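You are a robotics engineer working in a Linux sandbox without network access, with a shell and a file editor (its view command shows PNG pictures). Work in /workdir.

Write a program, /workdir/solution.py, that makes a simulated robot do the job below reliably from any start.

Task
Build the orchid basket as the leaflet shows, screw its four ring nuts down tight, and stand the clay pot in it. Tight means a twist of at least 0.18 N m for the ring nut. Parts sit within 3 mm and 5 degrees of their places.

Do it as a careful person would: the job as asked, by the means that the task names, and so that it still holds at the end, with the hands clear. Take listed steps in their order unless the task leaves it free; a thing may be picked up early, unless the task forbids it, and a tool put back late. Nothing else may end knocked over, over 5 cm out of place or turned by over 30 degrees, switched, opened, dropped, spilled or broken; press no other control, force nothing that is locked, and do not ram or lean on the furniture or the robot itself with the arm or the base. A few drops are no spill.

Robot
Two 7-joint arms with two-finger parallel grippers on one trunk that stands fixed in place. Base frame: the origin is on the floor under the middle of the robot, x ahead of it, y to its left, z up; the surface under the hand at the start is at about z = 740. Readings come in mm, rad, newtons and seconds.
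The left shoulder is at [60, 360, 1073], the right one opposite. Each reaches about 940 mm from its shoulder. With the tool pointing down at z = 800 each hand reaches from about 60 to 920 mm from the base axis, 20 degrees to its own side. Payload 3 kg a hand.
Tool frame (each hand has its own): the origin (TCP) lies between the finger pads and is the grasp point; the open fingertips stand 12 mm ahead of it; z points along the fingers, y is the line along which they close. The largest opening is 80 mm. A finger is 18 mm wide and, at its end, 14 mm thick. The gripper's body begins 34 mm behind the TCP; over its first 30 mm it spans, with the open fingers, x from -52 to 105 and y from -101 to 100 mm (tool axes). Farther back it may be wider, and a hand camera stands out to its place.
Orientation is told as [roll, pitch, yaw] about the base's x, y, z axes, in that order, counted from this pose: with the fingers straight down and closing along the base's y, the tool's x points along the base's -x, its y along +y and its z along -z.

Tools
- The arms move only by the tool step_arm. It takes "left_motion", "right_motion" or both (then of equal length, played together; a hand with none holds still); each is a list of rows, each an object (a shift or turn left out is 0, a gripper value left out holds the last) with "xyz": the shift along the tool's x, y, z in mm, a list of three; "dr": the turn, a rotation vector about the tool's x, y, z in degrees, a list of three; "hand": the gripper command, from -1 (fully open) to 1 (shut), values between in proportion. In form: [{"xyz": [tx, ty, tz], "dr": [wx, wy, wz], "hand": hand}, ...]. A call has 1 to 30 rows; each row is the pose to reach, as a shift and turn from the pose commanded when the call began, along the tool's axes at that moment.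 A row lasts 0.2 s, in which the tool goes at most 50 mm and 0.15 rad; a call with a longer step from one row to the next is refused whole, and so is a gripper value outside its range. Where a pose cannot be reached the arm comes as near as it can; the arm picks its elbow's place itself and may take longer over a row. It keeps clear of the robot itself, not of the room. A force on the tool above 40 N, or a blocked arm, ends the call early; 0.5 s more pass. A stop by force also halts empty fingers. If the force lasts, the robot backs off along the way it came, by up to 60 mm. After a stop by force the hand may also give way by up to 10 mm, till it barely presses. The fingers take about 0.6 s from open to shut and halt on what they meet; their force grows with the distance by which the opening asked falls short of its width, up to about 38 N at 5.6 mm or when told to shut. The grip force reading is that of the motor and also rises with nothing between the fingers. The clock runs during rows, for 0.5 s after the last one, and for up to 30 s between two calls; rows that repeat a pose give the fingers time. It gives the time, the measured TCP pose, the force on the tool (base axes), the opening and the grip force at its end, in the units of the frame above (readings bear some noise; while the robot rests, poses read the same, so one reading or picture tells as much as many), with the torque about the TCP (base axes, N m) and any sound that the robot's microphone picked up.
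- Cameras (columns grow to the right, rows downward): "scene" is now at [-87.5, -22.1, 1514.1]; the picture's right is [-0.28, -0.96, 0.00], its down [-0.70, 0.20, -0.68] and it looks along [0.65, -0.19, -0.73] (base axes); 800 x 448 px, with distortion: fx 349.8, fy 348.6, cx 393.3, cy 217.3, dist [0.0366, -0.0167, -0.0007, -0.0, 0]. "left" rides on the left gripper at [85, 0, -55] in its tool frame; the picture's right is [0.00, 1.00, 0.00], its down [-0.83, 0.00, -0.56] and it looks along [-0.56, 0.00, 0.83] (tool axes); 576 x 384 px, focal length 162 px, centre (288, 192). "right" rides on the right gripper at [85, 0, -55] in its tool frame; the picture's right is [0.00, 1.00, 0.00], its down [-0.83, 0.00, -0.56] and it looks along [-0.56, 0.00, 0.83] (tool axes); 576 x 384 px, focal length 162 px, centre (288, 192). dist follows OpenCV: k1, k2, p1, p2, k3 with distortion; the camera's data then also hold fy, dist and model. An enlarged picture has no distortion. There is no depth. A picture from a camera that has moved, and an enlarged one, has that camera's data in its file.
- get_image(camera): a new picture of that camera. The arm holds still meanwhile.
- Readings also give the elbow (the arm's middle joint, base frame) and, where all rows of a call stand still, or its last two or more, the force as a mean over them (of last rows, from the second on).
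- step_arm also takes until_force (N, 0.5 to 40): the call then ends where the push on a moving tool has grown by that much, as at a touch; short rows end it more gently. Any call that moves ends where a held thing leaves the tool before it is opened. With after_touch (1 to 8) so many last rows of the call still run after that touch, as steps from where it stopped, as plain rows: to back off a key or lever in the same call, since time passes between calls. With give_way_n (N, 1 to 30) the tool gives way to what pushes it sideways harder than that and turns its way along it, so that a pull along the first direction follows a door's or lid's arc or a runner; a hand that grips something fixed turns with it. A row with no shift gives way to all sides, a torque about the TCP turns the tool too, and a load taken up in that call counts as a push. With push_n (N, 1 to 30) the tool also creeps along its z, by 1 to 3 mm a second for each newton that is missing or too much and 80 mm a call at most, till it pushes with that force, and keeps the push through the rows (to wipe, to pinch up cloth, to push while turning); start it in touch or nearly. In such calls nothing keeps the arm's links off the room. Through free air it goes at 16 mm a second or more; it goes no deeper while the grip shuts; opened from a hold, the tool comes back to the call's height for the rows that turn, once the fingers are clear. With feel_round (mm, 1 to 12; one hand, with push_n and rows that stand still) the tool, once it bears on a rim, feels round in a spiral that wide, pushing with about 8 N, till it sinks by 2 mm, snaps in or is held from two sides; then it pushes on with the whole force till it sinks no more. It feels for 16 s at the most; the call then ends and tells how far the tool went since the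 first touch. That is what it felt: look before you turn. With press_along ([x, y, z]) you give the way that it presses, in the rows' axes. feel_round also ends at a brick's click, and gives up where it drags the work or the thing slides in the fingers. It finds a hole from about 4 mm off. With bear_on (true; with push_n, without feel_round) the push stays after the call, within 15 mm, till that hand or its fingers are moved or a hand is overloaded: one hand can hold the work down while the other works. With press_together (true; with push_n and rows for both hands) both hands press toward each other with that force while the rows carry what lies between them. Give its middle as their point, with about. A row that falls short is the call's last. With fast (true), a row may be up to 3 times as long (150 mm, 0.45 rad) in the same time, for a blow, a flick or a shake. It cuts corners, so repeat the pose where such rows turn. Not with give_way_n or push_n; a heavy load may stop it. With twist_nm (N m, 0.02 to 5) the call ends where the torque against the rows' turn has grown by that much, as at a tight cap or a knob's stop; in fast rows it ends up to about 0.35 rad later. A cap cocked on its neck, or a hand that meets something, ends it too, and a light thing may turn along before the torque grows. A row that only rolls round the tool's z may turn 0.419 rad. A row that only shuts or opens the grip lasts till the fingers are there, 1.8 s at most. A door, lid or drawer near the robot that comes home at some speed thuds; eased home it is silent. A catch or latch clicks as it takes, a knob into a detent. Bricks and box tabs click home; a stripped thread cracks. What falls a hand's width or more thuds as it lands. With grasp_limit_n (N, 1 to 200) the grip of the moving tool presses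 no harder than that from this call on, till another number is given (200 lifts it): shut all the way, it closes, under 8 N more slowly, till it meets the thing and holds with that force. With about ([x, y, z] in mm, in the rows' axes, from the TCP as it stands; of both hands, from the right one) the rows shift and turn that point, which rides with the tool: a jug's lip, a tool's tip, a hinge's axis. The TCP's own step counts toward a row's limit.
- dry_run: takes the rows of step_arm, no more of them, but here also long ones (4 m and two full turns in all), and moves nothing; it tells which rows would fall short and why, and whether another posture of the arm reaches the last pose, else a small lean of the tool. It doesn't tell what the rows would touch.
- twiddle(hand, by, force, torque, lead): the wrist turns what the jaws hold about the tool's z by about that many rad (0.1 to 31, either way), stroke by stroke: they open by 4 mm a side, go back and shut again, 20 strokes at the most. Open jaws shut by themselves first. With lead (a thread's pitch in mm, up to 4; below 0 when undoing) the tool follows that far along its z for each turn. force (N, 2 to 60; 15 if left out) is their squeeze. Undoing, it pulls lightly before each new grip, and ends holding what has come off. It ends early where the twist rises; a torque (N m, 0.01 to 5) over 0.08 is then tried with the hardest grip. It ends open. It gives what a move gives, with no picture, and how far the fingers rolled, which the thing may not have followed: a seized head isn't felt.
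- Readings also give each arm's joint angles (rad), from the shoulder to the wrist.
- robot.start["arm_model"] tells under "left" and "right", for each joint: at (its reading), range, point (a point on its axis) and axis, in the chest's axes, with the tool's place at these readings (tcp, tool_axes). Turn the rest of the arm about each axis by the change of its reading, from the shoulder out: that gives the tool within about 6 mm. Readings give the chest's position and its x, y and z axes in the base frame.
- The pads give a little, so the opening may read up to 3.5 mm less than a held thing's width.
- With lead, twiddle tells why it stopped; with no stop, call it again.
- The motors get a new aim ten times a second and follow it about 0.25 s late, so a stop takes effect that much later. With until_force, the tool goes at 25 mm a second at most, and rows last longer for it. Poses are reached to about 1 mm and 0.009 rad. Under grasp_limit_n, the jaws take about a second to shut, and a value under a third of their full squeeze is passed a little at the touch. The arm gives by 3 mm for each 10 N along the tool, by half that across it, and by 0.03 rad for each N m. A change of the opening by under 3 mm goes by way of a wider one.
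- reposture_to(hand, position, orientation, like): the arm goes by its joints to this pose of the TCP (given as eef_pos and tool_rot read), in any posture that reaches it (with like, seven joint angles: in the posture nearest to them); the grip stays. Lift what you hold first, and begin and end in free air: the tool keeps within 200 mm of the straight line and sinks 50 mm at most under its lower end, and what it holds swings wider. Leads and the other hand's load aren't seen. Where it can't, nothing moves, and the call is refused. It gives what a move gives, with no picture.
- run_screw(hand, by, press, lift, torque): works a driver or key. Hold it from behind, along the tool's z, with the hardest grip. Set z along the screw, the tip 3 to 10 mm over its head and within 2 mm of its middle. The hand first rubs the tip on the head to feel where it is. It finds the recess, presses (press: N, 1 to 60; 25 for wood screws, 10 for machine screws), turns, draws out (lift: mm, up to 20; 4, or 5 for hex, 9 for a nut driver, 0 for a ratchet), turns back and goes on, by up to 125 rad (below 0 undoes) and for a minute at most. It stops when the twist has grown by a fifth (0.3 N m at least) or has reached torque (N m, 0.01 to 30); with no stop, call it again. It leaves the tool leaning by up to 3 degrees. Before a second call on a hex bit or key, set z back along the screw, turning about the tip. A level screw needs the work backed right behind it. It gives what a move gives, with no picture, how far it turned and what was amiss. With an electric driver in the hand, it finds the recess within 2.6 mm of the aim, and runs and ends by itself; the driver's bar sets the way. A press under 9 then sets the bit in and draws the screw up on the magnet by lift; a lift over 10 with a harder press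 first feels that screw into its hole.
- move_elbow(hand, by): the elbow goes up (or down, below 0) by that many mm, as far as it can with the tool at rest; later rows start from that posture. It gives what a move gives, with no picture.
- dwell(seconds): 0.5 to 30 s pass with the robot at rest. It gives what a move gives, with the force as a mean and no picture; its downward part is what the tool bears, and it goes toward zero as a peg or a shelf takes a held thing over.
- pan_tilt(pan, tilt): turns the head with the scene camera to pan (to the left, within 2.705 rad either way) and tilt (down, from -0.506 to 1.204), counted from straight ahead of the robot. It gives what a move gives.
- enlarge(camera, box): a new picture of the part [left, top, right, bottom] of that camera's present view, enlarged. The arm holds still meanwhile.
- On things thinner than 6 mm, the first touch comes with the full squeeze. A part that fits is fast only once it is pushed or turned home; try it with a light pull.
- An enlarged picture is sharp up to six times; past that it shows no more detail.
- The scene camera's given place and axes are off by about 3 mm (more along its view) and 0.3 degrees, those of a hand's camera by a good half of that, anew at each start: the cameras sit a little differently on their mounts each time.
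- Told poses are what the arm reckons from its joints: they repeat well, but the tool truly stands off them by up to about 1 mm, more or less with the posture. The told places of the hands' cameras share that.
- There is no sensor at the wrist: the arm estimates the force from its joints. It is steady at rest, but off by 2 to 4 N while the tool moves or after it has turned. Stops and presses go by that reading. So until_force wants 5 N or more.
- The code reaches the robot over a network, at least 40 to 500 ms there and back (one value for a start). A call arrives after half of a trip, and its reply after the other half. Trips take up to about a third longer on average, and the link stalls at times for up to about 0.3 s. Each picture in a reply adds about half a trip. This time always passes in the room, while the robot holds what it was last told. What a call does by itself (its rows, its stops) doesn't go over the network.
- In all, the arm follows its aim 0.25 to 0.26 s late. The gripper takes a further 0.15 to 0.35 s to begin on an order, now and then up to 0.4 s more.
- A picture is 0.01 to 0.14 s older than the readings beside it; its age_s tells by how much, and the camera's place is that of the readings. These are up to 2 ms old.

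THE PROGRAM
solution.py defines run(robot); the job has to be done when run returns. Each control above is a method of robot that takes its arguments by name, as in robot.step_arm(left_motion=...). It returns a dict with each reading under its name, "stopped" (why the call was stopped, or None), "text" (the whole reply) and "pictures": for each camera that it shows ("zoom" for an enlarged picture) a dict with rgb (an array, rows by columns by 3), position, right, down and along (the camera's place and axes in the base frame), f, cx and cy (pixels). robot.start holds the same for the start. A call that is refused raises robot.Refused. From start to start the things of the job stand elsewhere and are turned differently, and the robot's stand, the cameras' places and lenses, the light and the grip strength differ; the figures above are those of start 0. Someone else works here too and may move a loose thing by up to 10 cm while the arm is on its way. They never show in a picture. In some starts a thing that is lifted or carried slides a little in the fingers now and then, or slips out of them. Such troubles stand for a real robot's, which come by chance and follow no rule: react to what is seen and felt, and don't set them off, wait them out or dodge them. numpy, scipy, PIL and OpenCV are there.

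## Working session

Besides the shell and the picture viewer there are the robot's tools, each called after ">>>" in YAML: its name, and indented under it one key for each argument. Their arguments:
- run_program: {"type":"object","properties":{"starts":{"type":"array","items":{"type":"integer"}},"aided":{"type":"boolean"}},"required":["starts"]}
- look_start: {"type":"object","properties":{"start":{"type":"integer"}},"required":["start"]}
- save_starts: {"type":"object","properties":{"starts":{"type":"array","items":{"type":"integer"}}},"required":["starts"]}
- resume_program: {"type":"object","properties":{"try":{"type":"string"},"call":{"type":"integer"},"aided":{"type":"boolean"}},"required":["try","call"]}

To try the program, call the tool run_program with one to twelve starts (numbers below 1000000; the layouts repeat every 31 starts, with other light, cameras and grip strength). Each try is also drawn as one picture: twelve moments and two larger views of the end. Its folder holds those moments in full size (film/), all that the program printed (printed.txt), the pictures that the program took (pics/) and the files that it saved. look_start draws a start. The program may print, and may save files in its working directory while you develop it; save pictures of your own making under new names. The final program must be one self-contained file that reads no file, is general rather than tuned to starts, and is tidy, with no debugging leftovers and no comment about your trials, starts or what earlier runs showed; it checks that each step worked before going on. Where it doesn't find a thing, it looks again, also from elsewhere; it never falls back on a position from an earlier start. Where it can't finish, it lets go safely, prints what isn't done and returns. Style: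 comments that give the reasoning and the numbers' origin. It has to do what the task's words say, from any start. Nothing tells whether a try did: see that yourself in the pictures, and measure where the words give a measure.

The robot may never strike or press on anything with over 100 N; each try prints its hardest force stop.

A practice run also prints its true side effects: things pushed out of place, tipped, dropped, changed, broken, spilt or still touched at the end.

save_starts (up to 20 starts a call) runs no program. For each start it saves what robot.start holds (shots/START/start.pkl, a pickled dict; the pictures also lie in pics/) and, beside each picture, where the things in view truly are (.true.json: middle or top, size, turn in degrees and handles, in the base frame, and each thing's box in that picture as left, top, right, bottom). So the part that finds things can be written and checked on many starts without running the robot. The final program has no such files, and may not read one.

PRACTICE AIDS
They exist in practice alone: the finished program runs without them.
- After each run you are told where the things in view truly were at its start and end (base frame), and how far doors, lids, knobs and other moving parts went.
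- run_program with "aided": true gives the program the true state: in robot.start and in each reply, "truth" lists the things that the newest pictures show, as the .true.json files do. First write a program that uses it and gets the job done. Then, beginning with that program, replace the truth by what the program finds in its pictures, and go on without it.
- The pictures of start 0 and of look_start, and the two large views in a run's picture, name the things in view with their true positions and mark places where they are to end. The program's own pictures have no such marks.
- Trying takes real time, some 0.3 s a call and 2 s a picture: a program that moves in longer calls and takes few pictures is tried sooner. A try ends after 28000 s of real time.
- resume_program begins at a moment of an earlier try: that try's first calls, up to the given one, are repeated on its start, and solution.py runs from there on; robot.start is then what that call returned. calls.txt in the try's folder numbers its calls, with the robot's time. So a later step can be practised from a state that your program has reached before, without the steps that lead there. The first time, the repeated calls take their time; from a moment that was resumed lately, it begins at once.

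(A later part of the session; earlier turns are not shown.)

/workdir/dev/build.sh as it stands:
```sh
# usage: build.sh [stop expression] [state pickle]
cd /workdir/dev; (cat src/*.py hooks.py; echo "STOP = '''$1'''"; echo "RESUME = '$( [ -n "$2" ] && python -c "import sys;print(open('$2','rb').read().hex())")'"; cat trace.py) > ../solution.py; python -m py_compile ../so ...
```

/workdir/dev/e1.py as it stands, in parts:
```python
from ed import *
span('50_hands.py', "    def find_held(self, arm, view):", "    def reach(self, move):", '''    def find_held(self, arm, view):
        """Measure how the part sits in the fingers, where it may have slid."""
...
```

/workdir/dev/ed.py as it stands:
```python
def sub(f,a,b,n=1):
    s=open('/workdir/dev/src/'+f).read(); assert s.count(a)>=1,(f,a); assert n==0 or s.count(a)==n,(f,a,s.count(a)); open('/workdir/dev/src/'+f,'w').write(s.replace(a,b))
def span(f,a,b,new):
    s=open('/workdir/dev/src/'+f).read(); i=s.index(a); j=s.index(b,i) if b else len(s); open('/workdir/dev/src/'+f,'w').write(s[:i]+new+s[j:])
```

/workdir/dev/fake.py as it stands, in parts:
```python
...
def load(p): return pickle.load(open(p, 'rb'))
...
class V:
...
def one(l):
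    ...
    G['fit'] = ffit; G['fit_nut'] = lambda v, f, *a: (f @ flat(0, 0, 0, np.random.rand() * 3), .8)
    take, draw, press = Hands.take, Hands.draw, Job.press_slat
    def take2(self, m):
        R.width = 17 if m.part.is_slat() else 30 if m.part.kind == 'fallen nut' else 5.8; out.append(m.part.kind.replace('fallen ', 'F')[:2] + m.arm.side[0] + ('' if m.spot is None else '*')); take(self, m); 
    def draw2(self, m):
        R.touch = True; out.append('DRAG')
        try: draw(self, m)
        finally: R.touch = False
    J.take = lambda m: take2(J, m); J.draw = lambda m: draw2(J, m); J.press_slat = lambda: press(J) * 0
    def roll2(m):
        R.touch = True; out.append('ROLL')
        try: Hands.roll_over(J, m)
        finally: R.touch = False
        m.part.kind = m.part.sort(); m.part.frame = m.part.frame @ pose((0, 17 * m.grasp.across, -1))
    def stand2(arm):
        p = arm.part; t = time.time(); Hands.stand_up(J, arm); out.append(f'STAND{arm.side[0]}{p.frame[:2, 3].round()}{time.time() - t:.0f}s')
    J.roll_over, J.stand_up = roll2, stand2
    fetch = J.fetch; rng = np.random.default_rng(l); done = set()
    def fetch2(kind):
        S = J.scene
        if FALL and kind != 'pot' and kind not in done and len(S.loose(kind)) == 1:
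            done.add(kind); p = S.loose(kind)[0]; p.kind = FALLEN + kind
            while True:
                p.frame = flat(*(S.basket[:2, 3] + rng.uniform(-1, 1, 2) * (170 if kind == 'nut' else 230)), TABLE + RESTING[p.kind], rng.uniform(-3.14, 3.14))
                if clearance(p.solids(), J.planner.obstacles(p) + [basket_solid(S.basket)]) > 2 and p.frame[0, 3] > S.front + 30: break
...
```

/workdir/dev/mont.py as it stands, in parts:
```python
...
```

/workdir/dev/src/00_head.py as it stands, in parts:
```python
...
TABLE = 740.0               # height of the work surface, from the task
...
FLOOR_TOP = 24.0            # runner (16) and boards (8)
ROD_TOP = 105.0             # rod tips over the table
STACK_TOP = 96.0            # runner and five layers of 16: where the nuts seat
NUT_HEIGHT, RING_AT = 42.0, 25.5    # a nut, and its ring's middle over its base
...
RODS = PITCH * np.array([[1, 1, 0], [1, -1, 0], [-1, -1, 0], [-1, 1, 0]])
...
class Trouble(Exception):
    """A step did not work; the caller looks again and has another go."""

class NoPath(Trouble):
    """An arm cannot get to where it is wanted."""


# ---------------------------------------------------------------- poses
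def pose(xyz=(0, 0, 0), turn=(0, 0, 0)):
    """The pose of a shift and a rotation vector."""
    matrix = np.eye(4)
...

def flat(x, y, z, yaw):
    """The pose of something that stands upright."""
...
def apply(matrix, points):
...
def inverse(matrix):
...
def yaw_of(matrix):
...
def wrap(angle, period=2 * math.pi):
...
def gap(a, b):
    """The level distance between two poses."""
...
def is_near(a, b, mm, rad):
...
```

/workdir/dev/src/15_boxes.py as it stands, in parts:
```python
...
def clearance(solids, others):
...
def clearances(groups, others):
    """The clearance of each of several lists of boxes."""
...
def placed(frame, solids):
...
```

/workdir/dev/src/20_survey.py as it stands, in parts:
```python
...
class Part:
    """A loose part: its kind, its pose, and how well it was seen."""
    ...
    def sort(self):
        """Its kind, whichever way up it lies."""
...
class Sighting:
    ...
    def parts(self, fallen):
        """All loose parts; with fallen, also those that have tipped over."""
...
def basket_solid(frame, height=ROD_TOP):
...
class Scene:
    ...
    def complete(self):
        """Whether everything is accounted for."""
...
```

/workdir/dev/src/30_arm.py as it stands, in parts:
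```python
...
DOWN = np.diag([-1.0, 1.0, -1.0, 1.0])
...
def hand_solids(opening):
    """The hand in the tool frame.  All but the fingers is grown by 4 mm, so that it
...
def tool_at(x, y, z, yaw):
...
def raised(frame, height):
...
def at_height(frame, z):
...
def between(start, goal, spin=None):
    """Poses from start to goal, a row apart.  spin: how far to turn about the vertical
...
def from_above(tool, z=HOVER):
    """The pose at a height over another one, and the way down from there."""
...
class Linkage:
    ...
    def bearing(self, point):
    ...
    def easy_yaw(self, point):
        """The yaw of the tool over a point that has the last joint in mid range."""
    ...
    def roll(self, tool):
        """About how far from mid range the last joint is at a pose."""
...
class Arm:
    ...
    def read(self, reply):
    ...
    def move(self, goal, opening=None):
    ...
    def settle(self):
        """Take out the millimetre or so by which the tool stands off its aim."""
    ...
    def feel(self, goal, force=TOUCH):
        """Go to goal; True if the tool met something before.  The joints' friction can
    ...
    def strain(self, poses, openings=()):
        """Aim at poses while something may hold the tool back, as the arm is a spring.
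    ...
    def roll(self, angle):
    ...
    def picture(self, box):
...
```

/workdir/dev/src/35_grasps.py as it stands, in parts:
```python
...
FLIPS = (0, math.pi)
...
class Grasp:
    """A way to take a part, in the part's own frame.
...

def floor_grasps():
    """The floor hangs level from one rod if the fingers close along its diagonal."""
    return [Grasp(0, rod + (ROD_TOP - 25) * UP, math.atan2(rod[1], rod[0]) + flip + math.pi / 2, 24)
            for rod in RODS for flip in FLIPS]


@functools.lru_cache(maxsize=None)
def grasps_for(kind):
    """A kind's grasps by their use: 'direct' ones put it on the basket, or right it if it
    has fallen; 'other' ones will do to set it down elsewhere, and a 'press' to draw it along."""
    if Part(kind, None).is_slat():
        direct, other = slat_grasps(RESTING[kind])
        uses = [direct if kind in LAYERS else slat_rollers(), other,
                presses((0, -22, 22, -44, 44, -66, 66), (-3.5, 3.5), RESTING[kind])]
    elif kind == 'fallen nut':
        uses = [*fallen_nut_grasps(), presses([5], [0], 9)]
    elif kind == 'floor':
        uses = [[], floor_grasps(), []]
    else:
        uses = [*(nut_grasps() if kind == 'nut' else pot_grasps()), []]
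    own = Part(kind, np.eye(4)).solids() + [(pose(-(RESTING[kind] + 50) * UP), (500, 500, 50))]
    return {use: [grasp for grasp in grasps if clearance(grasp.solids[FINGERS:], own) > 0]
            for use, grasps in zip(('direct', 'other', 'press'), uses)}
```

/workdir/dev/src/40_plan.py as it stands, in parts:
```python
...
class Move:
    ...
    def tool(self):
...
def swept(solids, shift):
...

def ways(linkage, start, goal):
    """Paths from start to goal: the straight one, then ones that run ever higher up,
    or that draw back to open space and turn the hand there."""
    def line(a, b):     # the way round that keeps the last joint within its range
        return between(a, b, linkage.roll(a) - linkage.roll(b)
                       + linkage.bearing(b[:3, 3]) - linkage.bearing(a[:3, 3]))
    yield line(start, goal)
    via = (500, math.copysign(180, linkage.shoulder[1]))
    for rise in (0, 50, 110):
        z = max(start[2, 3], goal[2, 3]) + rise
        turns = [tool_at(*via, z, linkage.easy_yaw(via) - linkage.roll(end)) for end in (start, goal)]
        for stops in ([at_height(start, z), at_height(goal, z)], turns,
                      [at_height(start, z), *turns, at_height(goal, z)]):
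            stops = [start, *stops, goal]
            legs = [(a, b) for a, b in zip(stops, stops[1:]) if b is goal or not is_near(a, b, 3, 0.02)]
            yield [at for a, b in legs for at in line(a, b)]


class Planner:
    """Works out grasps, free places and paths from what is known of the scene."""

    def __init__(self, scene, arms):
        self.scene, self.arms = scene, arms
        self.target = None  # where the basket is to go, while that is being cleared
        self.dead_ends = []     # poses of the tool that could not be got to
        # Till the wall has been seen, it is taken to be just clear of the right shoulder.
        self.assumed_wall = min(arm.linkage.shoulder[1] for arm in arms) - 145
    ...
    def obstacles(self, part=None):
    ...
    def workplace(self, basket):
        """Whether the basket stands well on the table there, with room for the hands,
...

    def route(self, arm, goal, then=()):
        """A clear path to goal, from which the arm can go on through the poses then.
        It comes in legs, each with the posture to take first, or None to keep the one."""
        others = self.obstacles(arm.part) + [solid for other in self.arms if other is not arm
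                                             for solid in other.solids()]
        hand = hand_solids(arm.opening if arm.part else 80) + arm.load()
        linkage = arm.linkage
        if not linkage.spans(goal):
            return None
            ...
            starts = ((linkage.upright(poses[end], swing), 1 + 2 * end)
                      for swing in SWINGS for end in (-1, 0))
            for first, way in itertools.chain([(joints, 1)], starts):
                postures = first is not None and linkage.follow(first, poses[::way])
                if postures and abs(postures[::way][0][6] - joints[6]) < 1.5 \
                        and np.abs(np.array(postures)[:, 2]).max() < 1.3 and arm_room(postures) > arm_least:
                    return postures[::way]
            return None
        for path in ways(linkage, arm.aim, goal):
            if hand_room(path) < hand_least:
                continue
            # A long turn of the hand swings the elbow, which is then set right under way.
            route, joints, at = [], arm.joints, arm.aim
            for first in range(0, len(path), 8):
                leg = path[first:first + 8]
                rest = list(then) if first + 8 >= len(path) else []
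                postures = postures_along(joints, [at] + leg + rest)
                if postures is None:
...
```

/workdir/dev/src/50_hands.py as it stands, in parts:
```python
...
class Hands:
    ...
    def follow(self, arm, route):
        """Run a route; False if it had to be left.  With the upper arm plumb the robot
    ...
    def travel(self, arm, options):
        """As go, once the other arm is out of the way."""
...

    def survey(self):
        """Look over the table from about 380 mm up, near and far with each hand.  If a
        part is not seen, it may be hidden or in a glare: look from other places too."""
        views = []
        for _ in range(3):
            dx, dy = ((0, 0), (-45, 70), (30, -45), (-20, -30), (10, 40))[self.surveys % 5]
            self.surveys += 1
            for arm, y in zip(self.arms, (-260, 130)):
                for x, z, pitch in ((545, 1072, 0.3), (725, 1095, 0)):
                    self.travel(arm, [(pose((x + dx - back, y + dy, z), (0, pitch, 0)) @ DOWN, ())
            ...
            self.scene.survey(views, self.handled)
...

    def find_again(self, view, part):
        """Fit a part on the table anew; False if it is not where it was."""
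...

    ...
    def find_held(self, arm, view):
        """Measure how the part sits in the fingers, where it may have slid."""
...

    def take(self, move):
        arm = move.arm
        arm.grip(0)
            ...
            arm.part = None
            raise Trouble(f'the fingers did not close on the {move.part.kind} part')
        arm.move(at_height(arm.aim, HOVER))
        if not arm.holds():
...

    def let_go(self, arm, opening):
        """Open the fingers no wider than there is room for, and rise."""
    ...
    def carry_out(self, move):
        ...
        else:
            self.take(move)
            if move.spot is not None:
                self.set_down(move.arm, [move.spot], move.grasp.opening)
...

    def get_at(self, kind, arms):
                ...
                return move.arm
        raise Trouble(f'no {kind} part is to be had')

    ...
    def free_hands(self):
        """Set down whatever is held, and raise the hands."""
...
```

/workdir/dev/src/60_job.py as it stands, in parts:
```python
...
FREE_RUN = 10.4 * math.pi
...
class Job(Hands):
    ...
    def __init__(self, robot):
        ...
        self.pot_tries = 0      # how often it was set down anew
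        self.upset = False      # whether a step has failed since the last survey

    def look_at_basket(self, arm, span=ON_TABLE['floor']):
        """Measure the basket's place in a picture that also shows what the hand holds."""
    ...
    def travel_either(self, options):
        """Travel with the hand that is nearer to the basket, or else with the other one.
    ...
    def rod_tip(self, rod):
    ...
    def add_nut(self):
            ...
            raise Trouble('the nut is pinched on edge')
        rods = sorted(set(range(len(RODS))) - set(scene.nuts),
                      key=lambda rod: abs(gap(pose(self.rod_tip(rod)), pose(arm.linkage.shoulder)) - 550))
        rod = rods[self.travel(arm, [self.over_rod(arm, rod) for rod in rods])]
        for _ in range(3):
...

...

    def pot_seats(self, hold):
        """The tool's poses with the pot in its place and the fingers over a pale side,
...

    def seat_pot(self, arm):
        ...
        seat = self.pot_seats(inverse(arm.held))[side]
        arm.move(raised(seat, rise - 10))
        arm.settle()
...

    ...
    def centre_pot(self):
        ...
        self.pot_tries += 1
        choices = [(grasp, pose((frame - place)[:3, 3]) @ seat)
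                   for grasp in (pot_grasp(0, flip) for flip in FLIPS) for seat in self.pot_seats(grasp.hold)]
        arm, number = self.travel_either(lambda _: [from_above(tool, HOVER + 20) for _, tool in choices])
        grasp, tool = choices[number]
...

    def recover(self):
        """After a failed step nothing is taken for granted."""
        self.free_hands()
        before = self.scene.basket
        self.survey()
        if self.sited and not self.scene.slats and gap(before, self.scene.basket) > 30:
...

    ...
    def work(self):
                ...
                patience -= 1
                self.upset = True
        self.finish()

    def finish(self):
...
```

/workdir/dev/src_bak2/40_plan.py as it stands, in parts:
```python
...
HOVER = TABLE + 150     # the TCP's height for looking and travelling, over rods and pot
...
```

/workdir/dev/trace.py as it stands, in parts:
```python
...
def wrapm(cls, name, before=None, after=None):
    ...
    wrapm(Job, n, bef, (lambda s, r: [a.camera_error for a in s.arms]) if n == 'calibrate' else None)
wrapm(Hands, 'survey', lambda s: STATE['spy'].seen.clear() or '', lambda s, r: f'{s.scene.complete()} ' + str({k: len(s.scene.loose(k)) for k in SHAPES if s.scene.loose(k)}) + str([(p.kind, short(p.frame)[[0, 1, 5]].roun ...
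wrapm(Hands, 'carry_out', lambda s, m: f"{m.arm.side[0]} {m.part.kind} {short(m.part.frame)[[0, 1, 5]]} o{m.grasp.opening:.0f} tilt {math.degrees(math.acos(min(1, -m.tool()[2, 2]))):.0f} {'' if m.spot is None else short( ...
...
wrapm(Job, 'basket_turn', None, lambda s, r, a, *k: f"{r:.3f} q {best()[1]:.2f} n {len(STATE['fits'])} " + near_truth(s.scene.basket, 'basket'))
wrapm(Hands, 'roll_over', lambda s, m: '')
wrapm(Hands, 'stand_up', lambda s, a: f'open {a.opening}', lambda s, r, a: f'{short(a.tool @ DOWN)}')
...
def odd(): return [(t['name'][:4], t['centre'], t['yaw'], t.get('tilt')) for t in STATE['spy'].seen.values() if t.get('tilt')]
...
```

```bash
cd /workdir/dev; cat > t_e.py <<'EOF'
from ed import *
# ---- detours
span('40_plan.py', 'def ways(linkage, start, goal):', 'class Planner:', '''def skirts(straight, middle):
    """Stops on the two ways round a place, 170 mm out and 60 degrees apart at most, that
    are turned as the poses of a straight path are.  The shorter way comes first."""
    first, last = (math.atan2(*(straight[end][:2, 3] - middle)[::-1]) for end in (0, -1))
    short = wrap(last - first)
    for turn in (short, short - math.copysign(2 * math.pi, short)):
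        stops = []
        for share in np.linspace(0, 1, math.ceil(abs(turn) / 1.05) + 1)[1:-1]:
            angle = first + share * turn
            stops.append(straight[int(share * len(straight))].copy())
            stops[-1][:2, 3] = middle + 170 * np.array([math.cos(angle), math.sin(angle)])
        yield stops


def ways(linkage, start, goal, detours=None):
    """Paths from start to goal: first any detours, then the straight one, then ones
    that run ever higher up, or that draw back to open space and turn the hand there."""
    def line(a, b):     # the way round that keeps the last joint within its range
        return between(a, b, linkage.roll(a) - linkage.roll(b)
                       + linkage.bearing(b[:3, 3]) - linkage.bearing(a[:3, 3]))

    def by_way_of(stops):
        stops = [start, *stops, goal]
        return [at for a, b in zip(stops, stops[1:])
                if b is goal or not is_near(a, b, 3, 0.02) for at in line(a, b)]
    if detours:
        yield from map(by_way_of, detours([start] + line(start, goal)))
    yield line(start, goal)
    via = (500, math.copysign(180, linkage.shoulder[1]))
    for rise in (0, 50, 110):
        z = max(start[2, 3], goal[2, 3]) + rise
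        turns = [tool_at(*via, z, linkage.easy_yaw(via) - linkage.roll(end)) for end in (start, goal)]
        high = [at_height(start, z), at_height(goal, z)]
        yield from map(by_way_of, (high, turns, [high[0], *turns, high[1]]))


''')
sub('40_plan.py', """    def route(self, arm, goal, then=()):""", '''    def retreats(self, parts):
        """Workplaces to which the basket can be drawn, those farthest from parts first."""
        basket = self.scene.basket
        others = self.obstacles(Part('floor', basket))
        pulls = [length * np.array([math.cos(angle), math.sin(angle), 0])
                 for length in (70, 110, 160, 220) for angle in np.arange(24) * math.pi / 12]
        spots = [pose(pull) @ basket for pull in pulls if self.workplace(pose(pull) @ basket)
                 and clearance(swept([basket_solid(basket)], pull)[1:], others) > -2]
        return sorted(spots, key=lambda spot: gap(spot, basket) / 3 - min(
            [gap(spot, part.frame) for part in parts] + [260]))

    def round_basket(self, straight):
        """The fingers are too short to get a nut out of the basket, so none is carried
        across it, nor along the table's edge."""
        return [stops for stops in skirts(straight, self.scene.basket[:2, 3])
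                if all(stop[0, 3] > self.scene.front + 40 for stop in stops)]

    def route(self, arm, goal, then=()):''')
sub('40_plan.py', """        for path in ways(linkage, arm.aim, goal):
""", """        with_nut = arm.part and arm.part.sort() == 'nut' and self.scene.slats
        for path in ways(linkage, arm.aim, goal, with_nut and self.round_basket):
""")
# ---- survey
span('50_hands.py', '    def survey(self):', '    def find_again(', '''    def look_down(self, arm, x, y, z, pitch):
        self.travel(arm, [(pose((x - back, y, z), (0, pitch, 0)) @ DOWN, ()) for back in (0, 50, 100)])
        return arm.picture([132, 27, 444, 235])

    def look_over_table(self):
        """Pictures from about 380 mm up, near and far with each hand; each time from other places."""
        dx, dy = ((0, 0), (-45, 70), (30, -45), (-20, -30), (10, 40))[self.surveys % 5]
        self.surveys += 1
        return [self.look_down(arm, x + dx, y + dy, z, pitch) for arm, y in zip(self.arms, (-260, 130))
                for x, z, pitch in ((545, 1072, 0.3), (725, 1095, 0))]

    def look_behind_basket(self):
        """Pictures from over each side of the basket; the camera is 67 mm behind the TCP."""
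        sides = [apply(self.scene.basket @ flat(0, 0, 0, k * math.pi / 2), (105, 0, 0)) for k in range(4)]
        sides.sort(key=lambda side: side[1])
        return [self.look_down(self.arms[number // 2], x + 67, y, 1000, 0.3)
                for number, (x, y, _) in enumerate(sides)]

    def survey(self):
        """Find all parts.  One that is not seen may be hidden or in a glare: look from elsewhere."""
        views, rounds = [], [self.look_over_table] * 3
        if self.scene.slats:
            rounds[1] = self.look_behind_basket
        for look in rounds:
            views += look()
            self.scene.survey(views, self.handled)
            if self.scene.complete():
                return
        if self.scene.basket is None:
            raise Trouble('the basket floor is not to be seen')

''')
sub('00_head.py', '''class NoPath(Trouble):
    """An arm cannot get to where it is wanted."""
''', '''class NoPath(Trouble):
    """An arm cannot get to where it is wanted."""


class NoGrasp(Trouble):
    """No part of the kind that is wanted is both seen and to be got at."""
''')
sub('50_hands.py', "raise Trouble(f'no {kind} part is to be had')", "raise NoGrasp(f'no {kind} part is to be had')")
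# ---- draw the basket
sub('60_job.py', """    def recover(self):
        \"\"\"After a failed step nothing is taken for granted.\"\"\"
        self.free_hands()
        before = self.scene.basket
""", '''    def draw_basket(self, spots):
        """Slide the basket to the first possible spot by the tip of a bare rod.  Drawn by the
        leading one, it trails along without turning much."""
        scene = self.scene
        rods = [rod for rod in range(len(RODS)) if rod not in scene.nuts]
        choices = [(floor_grasp(rod, flip, 8).tool, (spot - scene.basket)[:3, 3])
                   for spot in spots[:8] for flip in FLIPS
                   for rod in sorted(rods, key=lambda rod: gap(pose(self.rod_tip(rod)), spot))]

        def option(grip, pull):
            hover, down = from_above(scene.basket @ grip, HOVER + 15)
            return hover, down + between(down[-1], pose(pull) @ down[-1])
        arm, number = self.travel_either(lambda _: [option(*choice) for choice in choices])
        grip, pull = choices[number]
        self.look_at_basket(arm)
        arm.move(raised(scene.basket @ grip, 20), 24)
        arm.settle()
        if arm.feel(scene.basket @ grip):
            raise Trouble('the hand met something on its way down to the rod')
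        arm.grip(0)
        shifts = np.linspace(0 * pull, pull, math.ceil(np.linalg.norm(pull) / 8))
        arm.strain([pose(shift) @ arm.aim for shift in shifts])
        self.let_go(arm, 24)

    def make_room(self):
        """A part that is not to be had may have fallen close beside the basket, or half under it."""
        scene = self.scene
        beside = [part for part in scene.parts if gap(part.frame, scene.basket) < 190]
        if scene.slats and len(scene.nuts) < len(RODS) and (beside or not scene.complete()):
            self.draw_basket(self.planner.retreats(beside))

    def recover(self):
        """After a failed step nothing is taken for granted."""
        self.free_hands()
        if self.shut_in == 2:
            self.shut_in = 0
            self.make_room()
        before = self.scene.basket
''')
sub('60_job.py', """        self.upset = False      # whether a step has failed since the last survey
""", """        self.upset = False      # whether a step has failed since the last survey
        self.shut_in = 0        # how often a part was not to be had
""")
sub('60_job.py', """                self.upset = True
""", """                self.upset = True
                self.shut_in += isinstance(trouble, NoGrasp)
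""")
span('35_grasps.py', 'def floor_grasps():', '@functools', '''def floor_grasp(rod, flip, depth):
    """So much of a rod's top goes between the fingers.  The floor hangs level from it if
    they close along its diagonal."""
    x, y, _ = RODS[rod]
    return Grasp(0, (x, y, ROD_TOP + 12 - depth), math.atan2(y, x) + flip + math.pi / 2, 24)


''')
sub('35_grasps.py', "uses = [[], floor_grasps(), []]", "uses = [[], [floor_grasp(rod, flip, 37) for rod in range(len(RODS)) for flip in FLIPS], []]")
sub('60_job.py', """        rods = sorted(set(range(len(RODS))) - set(scene.nuts),
                      key=lambda rod: abs(gap(pose(self.rod_tip(rod)), pose(arm.linkage.shoulder)) - 550))
""", """        rods = sorted(set(range(len(RODS))) - set(scene.nuts),
                      key=lambda rod: -gap(pose(self.rod_tip(rod)), arm.aim))
""")
EOF
python t_e.py; grep -n "ROD_TOP - 25" src_bak5/*.py
```

```text
src_bak5/35_grasps.py:114:    return [Grasp(0, rod + (ROD_TOP - 25) * UP, math.atan2(rod[1], rod[0]) + flip + math.pi / 2, 24)
```

```bash
cd /workdir/dev; cat > t_e.py <<'EOF'
from ed import *
sub('60_job.py', "key=lambda rod: -gap(pose(self.rod_tip(rod)), arm.aim))", "key=lambda rod: gap(pose(self.rod_tip(rod)), arm.aim))")
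sub('60_job.py', "if self.shut_in == 2:", "if self.shut_in > 1:")
sub('40_plan.py', """                if all(stop[0, 3] > self.scene.front + 40 for stop in stops)]
""", '''                if self.scene.slats and all(stop[0, 3] > self.scene.front + 40 for stop in stops)]

    def low_to_basket(self, straight):
        """The clay pot stays low, where a fall does it no harm, till it is beside the basket."""
        near = [at for at in straight if gap(at, self.scene.basket) < 280]
        return [[at_height(at, straight[end][2, 3]) for end in (0, -1)] for at in near[:1]]
''')
sub('40_plan.py', """        with_nut = arm.part and arm.part.sort() == 'nut' and self.scene.slats
        for path in ways(linkage, arm.aim, goal, with_nut and self.round_basket):
""", """        detours = arm.part and {'nut': self.round_basket, 'pot': self.low_to_basket}.get(arm.part.sort())
        for path in ways(linkage, arm.aim, goal, detours):
""")
sub('50_hands.py', """    def take(self, move):
""", """    def take(self, move, height=HOVER):
""")
sub('50_hands.py', """did not close on the {move.part.kind} part')
        arm.move(at_height(arm.aim, HOVER))""", """did not close on the {move.part.kind} part')
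        arm.move(at_height(arm.aim, height))""")
sub('50_hands.py', """            self.take(move)
            if move.spot""", """            self.take(move, move.tool()[2, 3] + 22 if move.part.kind == 'pot' else HOVER)
            if move.spot""")
EOF
python t_e.py
python - <<'EOF'
s=open('fake.py').read()
s=s.replace("def take2(self, m):","def take2(self, m, *a):").replace("take(self, m); ","take(self, m, *a); ").replace("J.take = lambda m: take2(J, m)","J.take = lambda m, *a: take2(J, m, *a)")
s=s.replace("    J.roll_over, J.stand_up","""    follow = J.follow
    def follow2(arm, route):
        if arm.part and J.scene.slats:
            P = [arm.aim] + [at for _, leg in route for at in leg]; P = np.array([(a + (b - a) * t) @ arm.held for a, b in zip(P, P[1:]) for t in (0, .25, .5, .75)])
            if arm.part.sort() == 'nut':
                c = np.abs(apply(inverse(J.scene.basket), P[:, :3, 3])[:, :2]).max(1).min()
                if c < 60: out.append(f'OVER{c:.0f}')
            if arm.part.kind == 'pot': out.append(f'pot{np.mean(P[:, 2, 3] < TABLE + 30):.1f}/{len(P) // 4}')
        return follow(arm, route)
    J.follow = follow2
    J.roll_over, J.stand_up""")
open('fake.py','w').write(s)
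EOF
export OMP_NUM_THREADS=1 OPENBLAS_NUM_THREADS=1; python fake.py 2>&1 | sed 's/room.*calls/calls/; s/[a-z][a-z][lr]\* //g' | cut -c1-200
```

```text
0 [430. -75.] calls 530 t 826 cpu 13 DRAG pot0.0/35 pot0.0/4 [The basket is built.]
1 [490.  75.] calls 537 t 848 cpu 9 pot0.5/34 pot0.0/4 [The basket is built.]
2 [430.   0.] calls 541 t 860 cpu 13 DRAG DRAG pot0.0/27 pot0.0/4 [The basket is built.]
3 [520. -15.] calls 521 t 835 cpu 13 pot0.2/14 pot0.0/4 [The basket is built.]
4 [520. -60.] calls 537 t 849 cpu 13 DRAG DRAG pot0.3/27 pot0.0/4 [The basket is built.]
5 [490.   0.] calls 543 t 857 cpu 12 pot0.0/9 DRAG pot0.2/26 pot0.0/4 [The basket is built.]
6 [475. 120.] calls 502 t 797 cpu 7 DRAG pot0.4/18 pot0.0/4 [The basket is built.]
7 [460. -45.] calls 501 t 797 cpu 5 DRAG pot0.4/27 pot0.0/4 [The basket is built.]
8 [520. -60.] calls 524 t 819 cpu 11 pot0.0/28 pot0.0/4 [The basket is built.]
9 [445.  45.] calls 535 t 851 cpu 15 pot0.0/30 pot0.0/4 [The basket is built.]
10 [445. -15.] calls 558 t 858 cpu 20 DRAG DRAG pot0.0/18 pot0.0/4 [The basket is built.]
11 [505. -30.] calls 522 t 814 cpu 15 DRAG pot0.4/28 pot0.0/4 [The basket is built.]
12 [460. 120.] calls 537 t 854 cpu 25 DRAG pot0.5/28 pot0.0/4 [The basket is built.]
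13 [460.  45.] calls 518 t 822 cpu 10 DRAG pot0.0/27 pot0.0/4 [The basket is built.]
14 [595. -45.] calls 514 t 798 cpu 18 DRAG pot0.0/27 pot0.0/4 [The basket is built.]
15 [475.  45.] calls 517 t 817 cpu 11 pot0.3/16 pot0.0/4 [The basket is built.]
16 [415.  60.] calls 502 t 804 cpu 17 DRAG pot0.0/26 pot0.0/4 [The basket is built.]
17 [430. -15.] calls 520 t 832 cpu 7 DRAG DRAG pot0.0/26 pot0.0/4 [The basket is built.]
18 [520.  30.] calls 525 t 829 cpu 6 DRAG pot0.5/25 pot0.0/4 [The basket is built.]
19 [475. -30.] calls 520 t 803 cpu 10 DRAG DRAG pot0.4/16 pot0.0/4 [The basket is built.]
20 [460.   0.] calls 539 t 827 cpu 12 pot0.5/25 pot0.0/4 [The basket is built.]
21 [520. -30.] calls 548 t 839 cpu 30 DRAG pot0.2/14 pot0.0/4 [The basket is built.]
22 [490.   0.] calls 519 t 806 cpu 11 pot0.0/26 pot0.0/4 [The basket is built.]
23 [415. -60.] calls 527 t 839 cpu 11 DRAG DRAG pot0.2/14 pot0.0/4 [The basket is built.]
24 [475. 120.] calls 511 t 835 cpu 7 DRAG DRAG OVER6 pot0.0/29 pot0.0/4 [The basket is built.]
25 [445. -15.] calls 550 t 850 cpu 14 pot0.3/16 pot0.0/4 [The basket is built.]
26 [ 550. -105.] calls 573 t 887 cpu 22 pot0.0/16 pot0.0/4 [The basket is built.]
27 [475.   0.] calls 534 t 812 cpu 8 pot0.4/16 pot0.0/4 [The basket is built.]
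28 [475. 120.] calls 511 t 809 cpu 10 DRAG pot0.0/21 pot0.0/4 [The basket is built.]
29 [475.  90.] calls 528 t 831 cpu 14 DRAG pot0.4/19 pot0.0/4 [The basket is built.]
30 [445. -15.] calls 530 t 833 cpu 11 DRAG DRAG pot0.3/15 pot0.0/4 [The basket is built.]
```

```bash
cd /workdir/dev; cat > t_e.py <<'EOF'
from ed import *
span('40_plan.py', '        near = [at for at in straight if gap', '    def route(', '''        for near in [at for at in straight if gap(at, self.scene.basket) < 280][:1]:
            place = np.append(near[:2, 3], straight[0][2, 3])
            come, turned = (pose(place - end[:3, 3]) @ end for end in (straight[0], straight[-1]))
            for first in (come, at_height(near, place[2])):
                yield [first, turned, at_height(turned, straight[-1][2, 3])]

''')
span('60_job.py', '    def pot_seats(', '        arm.move(raised(seat, rise - 10))', '''    def pot_seat(self, hold, side):
        """The tool's pose with the pot in its place and the fingers over a pale side,
        which is the lower one."""
        around = math.atan2(hold[1, 3], hold[0, 3])
        return self.scene.basket @ flat(0, 0, FLOOR_TOP, side * math.pi / 2 - around) @ hold

    def seat_pot(self, arm):
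        scene, roll = self.scene, arm.linkage.roll
        rise = STACK_TOP + NUT_HEIGHT + 20 - FLOOR_TOP      # the foot then clears the nuts
        seats = {side: self.pot_seat(inverse(arm.held), side) for side in (-1, 1)}
        sides = sorted(seats, key=lambda side: abs(roll(seats[side]) - roll(arm.aim)))
        side = sides[self.travel(arm, [from_above(seats[side], seats[side][2, 3] + rise) for side in sides])]
        self.find_held(arm, self.look_at_basket(arm))
        seat = self.pot_seat(inverse(arm.held), side)
''')
sub('60_job.py', """        choices = [(grasp, pose((frame - place)[:3, 3]) @ seat)
                   for grasp in (pot_grasp(0, flip) for flip in FLIPS) for seat in self.pot_seats(grasp.hold)]
""", """        choices = [(grasp, pose((frame - place)[:3, 3]) @ self.pot_seat(grasp.hold, side))
                   for grasp in (pot_grasp(0, flip) for flip in FLIPS) for side in (-1, 1)]
""")
EOF
python t_e.py; export OMP_NUM_THREADS=1 OPENBLAS_NUM_THREADS=1; python fake.py 2>&1 | sed 's/\[.*calls/calls/; s/[a-z][a-z][lr]\* //g; s/DRAG //g; s/.The basket is built.//' | cut -c1-200
```

```text
0 calls 537 t 838 cpu 12 pot0.0/18 pot0.0/4 ]
1 calls 540 t 853 cpu 10 pot0.6/27 pot0.0/4 ]
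2 calls 544 t 865 cpu 22 pot0.0/27 pot0.0/4 ]
3 calls 523 t 840 cpu 12 pot0.3/15 pot0.0/4 ]
4 calls 527 t 840 cpu 11 pot0.7/36 pot0.0/4 ]
5 calls 545 t 857 cpu 10 pot0.0/9 pot0.7/35 pot0.0/4 ]
6 calls 524 t 816 cpu 5 pot0.4/18 pot0.0/4 ]
7 calls 517 t 815 cpu 7 pot0.7/38 pot0.0/4 ]
8 calls 526 t 817 cpu 9 pot0.7/37 pot0.0/4 ]
9 calls 523 t 835 cpu 13 pot0.0/30 pot0.0/4 ]
10 calls 552 t 847 cpu 12 pot0.0/18 pot0.0/4 ]
11 calls 538 t 839 cpu 6 pot0.8/39 pot0.0/4 ]
12 calls 536 t 841 cpu 17 pot0.7/34 pot0.0/4 ]
13 calls 509 t 810 cpu 7 pot0.0/27 pot0.0/4 ]
14 calls 529 t 819 cpu 12 pot0.0/27 pot0.0/4 ]
15 calls 544 t 846 cpu 7 pot0.4/17 pot0.0/4 ]
16 calls 516 t 808 cpu 8 pot0.0/26 pot0.0/4 ]
17 calls 541 t 866 cpu 10 pot0.7/33 pot0.0/4 ]
18 calls 524 t 834 cpu 5 pot0.7/37 pot0.0/4 ]
19 calls 520 t 802 cpu 9 pot0.7/28 pot0.0/4 ]
20 calls 534 t 824 cpu 6 pot0.7/37 pot0.0/4 ]
21 calls 532 t 814 cpu 14 pot0.3/15 pot0.0/4 ]
22 calls 510 t 791 cpu 5 pot0.7/37 pot0.0/4 ]
23 calls 535 t 842 cpu 7 pot0.3/15 pot0.0/4 ]
24 calls 519 t 842 cpu 6 OVER6 pot0.0/29 pot0.0/4 ]
25 calls 550 t 845 cpu 11 pot0.4/17 pot0.0/4 ]
26 calls 583 t 901 cpu 10 pot0.0/16 pot0.0/4 ]
27 calls 520 t 787 cpu 4 pot0.7/26 pot0.0/4 ]
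28 calls 528 t 838 cpu 12 pot0.0/21 pot0.0/4 ]
29 calls 539 t 845 cpu 10 pot0.5/20 pot0.0/4 ]
30 calls 543 t 848 cpu 7 pot0.4/17 pot0.0/4 ]
```

```bash
cd /workdir/dev; export OMP_NUM_THREADS=1 OPENBLAS_NUM_THREADS=1; cat > t_a.py <<'EOF'
import fake,sys
from fake import *
route=Planner.route
def r2(self,arm,goal,then=()):
    if arm.part and arm.part.kind=='pot' and not getattr(self,'_d',0):
        self._d=1
        others=self.obstacles(arm.part); hand=hand_solids(arm.opening)+arm.load()
        s=lambda T:np.r_[T[:3,3],np.degrees(yaw_of(T@DOWN)),arm.linkage.roll(T)*57].round().tolist()
        sys.stdout.write(f'{arm.side} {s(arm.aim)} -> {s(goal)} wall {self.scene.wall:.0f}\n')
        for path in itertools.islice(ways(arm.linkage,arm.aim,goal,self.low_to_basket),2):
            c=clearances([placed(a,hand) for a in [arm.aim]+path],others)
            f=arm.linkage.follow(arm.joints,path)
            sys.stdout.write(f'  {c.round().astype(int).tolist()} {f is not None}\n')
    return route(self,arm,goal,then)
Planner.route=r2
for l in (0,2,13,14,26,28): print(one(l)[:20])
EOF
python t_a.py
```

```text
right [795.0, -505.0, 846.0, -105.0, 138.0] -> [401.0, -113.0, 982.0, -37.0, 118.0] wall -628
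  [36, 9, 5, 27, 55, 60, 60, 60, 60, 60, 60, 60, 60, 59, 56, 56, 57, 57, 60, 60, 60, 60, 43, 20, 20, 20, 20] True
  [36, 5, 0, 23, 51, 60, 60, 60, 59, 57, 56, 57, 57, 60, 60, 60, 60, 43, 20, 20, 20, 20] True
0 [430. -75.] room 6
right [842.0, -418.0, 846.0, -90.0, 130.0] -> [477.0, -0.0, 982.0, 90.0, -4.0] wall -528
  [38, 7, -6, 11, 34, 58, 60, 60, 60, 60, 60, 51, 37, 28, 31, 30, 27, 39, 54, 60, 58, 54, 49, 37, 37, 40, 39, 36, 35, 50, 52, 52, 52, 52, 52, 24, 20, 20, 20, 20, 22] True
  [38, 11, -9, -12, 2, 21, 40, 58, 60, 60, 60, 60, 60, 54, 49, 37, 37, 40, 39, 36, 35, 50, 52, 52, 52, 52, 52, 24, 20, 20, 20, 20, 22] True
2 [430.   0.] room 6
right [830.0, -512.0, 846.0, -105.0, 138.0] -> [506.0, 32.0, 982.0, 74.0, 12.0] wall -629
  [44, 9, 1, 22, 43, 60, 60, 60, 60, 54, 60, 60, 60, 55, 43, 36, 39, 38, 34, 42, 60, 60, 60, 60, 55, 45, 45, 47, 47, 44, 37, 51, 51, 58, 58, 58, 26, 20, 20, 20, 20, 20] False
  [44, 11, -5, -4, 11, 28, 45, 60, 60, 60, 60, 60, 60, 60, 60, 55, 45, 45, 47, 47, 44, 37, 51, 51, 58, 58, 58, 26, 20, 20, 20, 20, 20] True
13 [460.  45.] room 
right [782.0, -407.0, 846.0, -90.0, 131.0] -> [548.0, -45.0, 982.0, -90.0, 167.0] wall -529
  [32, 2, -4, 14, 33, 45, 59, 60, 60, 60, 33, 20, 20, 20, 20, 22] False
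  [32, 2, -4, 14, 33, 45, 59, 60, 60, 60, 33, 20, 20, 20, 20, 22] False
14 [595. -45.] room 
right [790.0, -445.0, 846.0, 90.0, -51.0] -> [503.0, -97.0, 982.0, 80.0, -4.0] wall -583
  [22, 6, -5, 13, 37, 36, 36, 49, 60, 60, 60, 60, 35, 20, 20, 20, 20, 22] True
  [22, 7, -4, 12, 37, 36, 49, 60, 60, 60, 60, 35, 20, 20, 20, 20, 22] True
26 [ 550. -105.] roo
right [870.0, -448.0, 846.0, 90.0, -51.0] -> [428.0, 118.0, 982.0, 92.0, 5.0] wall -582
  [18, 5, 10, 32, 55, 60, 60, 60, 60, 60, 60, 60, 60, 60, 60, 60, 60, 60, 40, 20, 20, 20, 20, 22] True
  [18, 6, 10, 33, 56, 60, 60, 60, 60, 60, 60, 60, 60, 60, 60, 60, 60, 40, 20, 20, 20, 20, 22] True
28 [475. 120.] room 
```

```bash
cd /workdir/dev; cat > t_e.py <<'EOF'
from ed import *
span('40_plan.py', '    def low_to_basket(', '    def route(', '''    def low_to_basket(self, straight):
        """The clay pot stays low, where a fall does it no harm, till it is beside the basket.
        It may first have to come forward past the leaflet."""
        start, goal = straight[0], straight[-1]
        for near in [at for at in straight if gap(at, self.scene.basket) < 280][:1]:
            low = at_height(near, start[2, 3])
            turned = pose((low - goal)[:3, 3]) @ goal
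            for first in ([], [pose((-90, 0, 0)) @ start]):
                yield [*first, low, turned, at_height(turned, goal[2, 3])]

''')
EOF
python t_e.py; export OMP_NUM_THREADS=1 OPENBLAS_NUM_THREADS=1; python fake.py 2>&1 | sed 's/\[.*cpu/cpu/; s/[a-z][a-z][lr]\* //g; s/DRAG //g; s/pot0.0.4 .The basket is built.//' | tr '\n' ' ' | cut -c1-2000
```

```text
0 cpu 7 pot0.6/22 ] 1 cpu 6 pot0.6/22 ] 2 cpu 9 pot0.7/34 ] 3 cpu 10 pot0.3/15 ] 4 cpu 8 pot0.7/33 ] 5 cpu 6 pot0.0/9 pot0.7/33 ] 6 cpu 4 pot0.4/18 ] 7 cpu 4 pot0.7/33 ] 8 cpu 6 pot0.7/35 ] 9 cpu 9 pot0.7/37 ] 10 cpu 9 pot0.5/20 ] 11 cpu 4 pot0.7/34 ] 12 cpu 16 pot0.7/34 ] 13 cpu 6 pot0.7/34 ] 14 cpu 14 pot0.7/34 ] 15 cpu 5 pot0.4/17 ] 16 cpu 9 pot0.7/33 ] 17 cpu 5 pot0.7/33 ] 18 cpu 5 pot0.7/31 ] 19 cpu 7 pot0.6/22 ] 20 cpu 6 pot0.7/31 ] 21 cpu 13 pot0.3/15 ] 22 cpu 5 pot0.7/33 ] 23 cpu 6 pot0.2/14 ] 24 cpu 6 OVER6 pot0.4/36 ] 25 cpu 13 pot0.3/16 ] 26 cpu 11 pot0.4/17 ] 27 cpu 5 pot0.6/21 ] 28 cpu 9 pot0.5/23 ] 29 cpu 8 pot0.5/20 ] 30 cpu 7 pot0.3/16 ] 
```

```bash
cd /workdir/dev; export OMP_NUM_THREADS=1 OPENBLAS_NUM_THREADS=1; awk '$2>770 && $2<850 {printf "%s:%s%s ", $1,$2,substr($4,1,1)}' ../runs/036_start173/calls.txt; cat > t_a.py <<'EOF'
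from lib import *
d=load('/workdir/v/s173.pkl')
pickle.dump(dict(scene=d,errs=[None,None],job=dict(sited=True,slats_seen=10,turned={r:FREE_RUN for r in(0,1,2)},down={0,1,2},upset=True,handled=True)),open('/workdir/v/st173.pkl','wb'))
EOF
python t_a.py
python - <<'EOF'
s=open('/workdir/dev/trace.py').read()
s=s.replace("wrapm(Hands, 'roll_over'","wrapm(Job, 'draw_basket', lambda s, spots: f'{short(s.scene.basket)[[0, 1, 5]]} -> {[short(p)[:2].tolist() for p in spots[:3]]}')\nwrapm(Hands, 'look_behind_basket', lambda s: '')\nwrapm(Hands, 'roll_over'")
s=s.replace("+ f' TRUE {odd()}')","+ f' basket {None if s.scene.basket is None else short(s.scene.basket)[[0, 1, 5]]} TRUE {odd()}')")
open('/workdir/dev/trace.py','w').write(s)
EOF
sh build.sh "len(S.nuts)==4" /workdir/v/st173.pkl
```

```text
420:775.2s 421:775.3e 422:776.7s 423:777.5s 424:781.1s 425:785.3s 426:785.4e 427:786.6s 428:788.1s 429:793.0s 430:794.2s 431:795.4s 432:797.6s 433:803.6s 434:804.7s 435:805.9s 436:807.2s 437:809.0s 438:809.1e 439:810.8s 440:811.6s 441:816.5s 442:817.7s 443:818.9s 444:821.5s 445:821.5e 446:822.0e 447:822.9s 448:824.0s 449:825.1s 450:825.9s 451:826.6s 452:827.4s 453:828.6s 454:829.6s 455:835.0s 456:836.2s 457:837.0s 458:842.0s 459:842.1e 460:842.6e 461:844.2s 462:845.0s 463:847.1s 
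```

```bash
cd /workdir/dev; awk '$1>463 && $1<540 {printf "%s:%s%s ", $1,$2,substr($4,1,1)}' ../runs/036_start173/calls.txt
```

```text
464:850.2s 465:850.5e 466:857.5s 467:857.5e 468:863.3s 469:863.4e 470:869.6s 471:869.7e 472:875.5s 473:875.6e 474:881.5s 475:881.6e 476:888.4s 477:888.5e 478:895.2s 479:895.3e 480:902.0s 481:902.1e 482:908.9s 483:909.0e 484:915.3s 485:915.4e 486:916.9s 487:917.7s 488:920.3s 489:921.7s 490:921.7e 491:923.4s 492:923.5e 493:926.4s 494:929.6s 495:929.7e 496:932.1s 497:932.1e 498:939.2s 499:941.9s 500:941.9e 501:943.7s 502:943.8e 503:946.2s 504:948.5s 505:948.5e 506:950.2s 507:950.3e 508:956.8s 509:958.4s 510:958.5e 511:960.3s 512:960.3e 513:962.8s 514:965.3s 515:965.4e 516:967.2s 517:967.3e 518:973.7s 519:975.3s 520:975.4e 521:977.1s 522:977.2e 523:979.5s 524:981.6s 525:981.7e 526:983.3s 527:983.4e 528:991.2s 529:993.5s 530:993.6e 531:995.9s 532:996.0e 533:998.5s 534:1001.8s 535:1001.9e 536:1003.7s 537:1003.8e 538:1010.8s 539:1013.0s 
```

>>> resume_program:
  try: "036_start173"
  call: 513
  aided: true

```text
start 173: the program ran to its end; ended at 1181 s after 107 calls; force stops 0; side effects: none; picture: runs/037_start173/film.png
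truly, at the start (base frame, mm): basket floor middle [710.0, -72.0, 792.0], turned -97.0 degrees; dark slat middle [391.0, 38.0, 748.0], turned 48.0 degrees; dark slat middle [526.0, 79.0, 748.0], turned -62.0 degrees; pale slat middle [505.0, -145.0, 748.0], turned 50.0 degrees; pale slat middle [543.0, -313.0, 748.0], turned 112.0 degrees; dark slat middle [677.0, 148.0, 748.0], turned -91.0 degrees; dark slat middle [728.0, 146.0, 748.0], turned -88.0 degrees; pale slat middle [611.0, -314.0, 748.0], turned -92.0 degrees; pale slat middle [714.0, -261.0, 748.0], turned -87.0 degrees; dark slat middle [769.0, 122.0, 748.0], turned -92.0 degrees; dark slat middle [883.0, 184.0, 748.0], turned 48.0 degrees; clay pot middle [835.0, -412.0, 785.0], turned -117.0 degrees; ring nut middle [666.0, -216.0, 761.0], turned 103.0 degrees; ring nut middle [830.0, 48.0, 761.0], turned 150.0 degrees; ring nut middle [567.0, -440.0, 761.0], turned -29.0 degrees; ring nut middle [771.0, -196.0, 761.0], turned 126.0 degrees
truly, at the end (base frame, mm): basket floor middle [540.0, 113.0, 792.0], turned -76.0 degrees; dark slat middle [556.0, 49.0, 764.0], turned 13.0 degrees; dark slat middle [525.0, 177.0, 796.0], turned 14.0 degrees; pale slat middle [605.0, 129.0, 780.0], turned 104.0 degrees; pale slat middle [477.0, 98.0, 780.0], turned 104.0 degrees; dark slat middle [525.0, 177.0, 764.0], turned 14.0 degrees; dark slat middle [556.0, 49.0, 796.0], turned 14.0 degrees; pale slat middle [477.0, 98.0, 812.0], turned -76.0 degrees; pale slat middle [605.0, 129.0, 812.0], turned -76.0 degrees; dark slat middle [525.0, 177.0, 828.0], turned 14.0 degrees; dark slat middle [556.0, 49.0, 828.0], turned 14.0 degrees; clay pot middle [835.0, -412.0, 785.0], turned -117.0 degrees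; ring nut middle [589.0, 192.0, 862.0], turned -168.0 degrees; ring nut middle [461.0, 161.0, 857.0], turned -19.0 degrees; ring nut middle [620.0, 64.0, 857.0], turned -50.0 degrees; ring nut middle [492.0, 33.0, 857.0], turned 137.0 degrees
Trying again: no fallen nut part is to be had
Trying again: no fallen nut part is to be had
Not done: 4 nuts to screw tight, 1 pot to stand in the middle
```

```bash
cd /workdir/runs/037_start173; cut -c1-230 log.txt; n=$(grep draw_basket log.txt | cut -d' ' -f1); sed -n "$n,+12p" calls.log | cut -c1-150
```

```text
0 recover t=962.8 real 0
0 survey 
9    survey True {'fallen nut': 1, 'pot': 1}[('fallen nut', [573.0, -76.0, 54.0])] basket [ 534.9   38.5 -104.3] TRUE [('ring', [568.0, -76.0, 747.0], -32.0, 103)]
9 calibrate t=974.4 real 16
11    look_at_basket q 0.79 d[  1.9  -0.4 -50.6] dyaw -0.3 tilt 0
13    look_at_basket q 0.79 d[ -1.8   2.  -49.8] dyaw -0.4 tilt 0
13    calibrate [None, array([ 1.6,  1.5, -2.2])]
13 calibrate t=988.7 real 29
16    look_at_basket q 0.69 d[  3.5  -1.  -56.5] dyaw -0.1 tilt 0
18    look_at_basket q 0.70 d[ -1.6   2.2 -56.7] dyaw -0.1 tilt 0
18    calibrate [array([-2.7, -1.4,  4.7]), array([ 1.6,  1.5, -2.2])]
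18 add_nut t=1001.7 real 40
18 !! add_nut NoGrasp('no fallen nut part is to be had') q 0 [0. 0. 0. 0. 0. 0.]
18 recover t=1001.7 real 40
18 survey 
27    survey True {'fallen nut': 1, 'pot': 1}[('fallen nut', [572.0, -73.0, 55.0])] basket [ 535.6   37.6 -104.1] TRUE [('ring', [568.0, -76.0, 747.0], -32.0, 103)]
27 add_nut t=1016.4 real 59
27 !! add_nut NoGrasp('no fallen nut part is to be had') q 0 [0. 0. 0. 0. 0. 0.]
27 recover t=1016.4 real 60
27 draw_basket [ 535.6   37.6 -104.1] -> [[507.2, 143.8], [480.6, 132.8], [457.9, 115.3]]
29    look_at_basket q 0.72 d[ -0.8   1.1 -52. ] dyaw -0.2 tilt 0
36 survey 
46    survey True {'fallen nut': 1, 'pot': 1}[('fallen nut', [570.0, -72.0, 55.0])] basket [539.9 111.1 -76.5] TRUE [('ring', [568.0, -76.0, 747.0], -32.0, 103)]
46 add_nut t=1048.0 real 110
46 carry_out r fallen nut [569.7 -72.2  55.2] o42 tilt 8 [ 578.8 -100.    55.2]
49    look_round d[ 4.   4.3 -7. ] dyaw 89.6 tilt 103 q 0.74
59 carry_out l fallen nut [ 578.8 -100.    55.2] o42 tilt 25 
62    look_round d[ 2.3  3.7 -7. ] dyaw 87.5 tilt 103 q 0.85
67 stand_up open 29.2
72    stand_up [ 603.7 -125.6  889.8   -0.7   55.6 -173.5]
72 survey 
82    survey True {'nut': 1, 'pot': 1}[] basket [539.4 111.2 -76.6] TRUE []
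82 carry_out r nut [ 603.1 -124.    83.7] o24 tilt 0 
85    look_round d[  1.4   1.1 -21. ] dyaw -2.7 tilt 0 q 0.64
92    look_at_basket q 0.61 d[  1.    0.9 -52. ] dyaw -0.3 tilt 0
93    find_held [ 1.2  0.3 26.1  0.  -0.   2.1] q 0.65 d[ -0.3   0.  -20.4] dyaw -1.7 tilt 0
104 finish t=1175.8 real 298
end real 302
27 enlarge l [132, 27, 444, 235]
28 1024.2 step l 8  [616.8  85.6 904.9] [  0.2   0.  -59.1] o 80.0 F [-0.9  1.   4.6] Tz 0.18  
29 enlarge l [0, 0, 420, 280]
30 1026.1 step l 1  [616.4  85.6 869.3] [  0.1   0.1 -58.8] o 23.8 F [-0.1  0.5  2.8] Tz 0.07  
31 1026.9 step l 1  [615.7  87.  869.7] [ -0.3  -0.3 -59.3] o 23.8 F [-1.1  0.1  2.8] Tz 0.1  
32 1028.2 step l 1 {'un': 8.0} [615.3  86.  848.6] [ -0.3  -0.3 -59.3] o 23.8 F [ 1.3  0.8 -0.2] Tz 0.02  
33 1029.8 step l 1  [615.2  86.1 848.6] [ -0.3  -0.3 -59.3] o 5.1 F [ 0.3 -0.3 -0.7] Tz -0.01  
34 1033.2 step l 14  [587.5 192.5 848.6] [ -0.3  -0.4 -59.3] o 5.1 F [ 2.4 -3.5 -1. ] Tz 0.01  
35 1034.4 step l 1  [587.5 192.5 848.6] [ -0.3  -0.4 -59.3] o 24.2 F [ 1.8 -0.9 -1. ] Tz 0.03  
36 1035.2 step l 1  [586.9 193.  894. ] [ -0.3  -0.3 -59.4] o 24.2 F [ 0.8 -1.1  1.1] Tz -0.08  
37 1037.6 step l 9  [ 381.5  452.  1049.3] [-0.4  0.  -0.5] o 80.0 F [ 2.5  0.1 -1.8] Tz -0.2  
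38 1039.2 step r 5  [ 575.2 -303.7 1072.5] [-0.2 17.3 -0.1] o 80.0 F [-2.5 -2.3  1.2] Tz -0.01  
39 enlarge r [132, 27, 444, 235]
```

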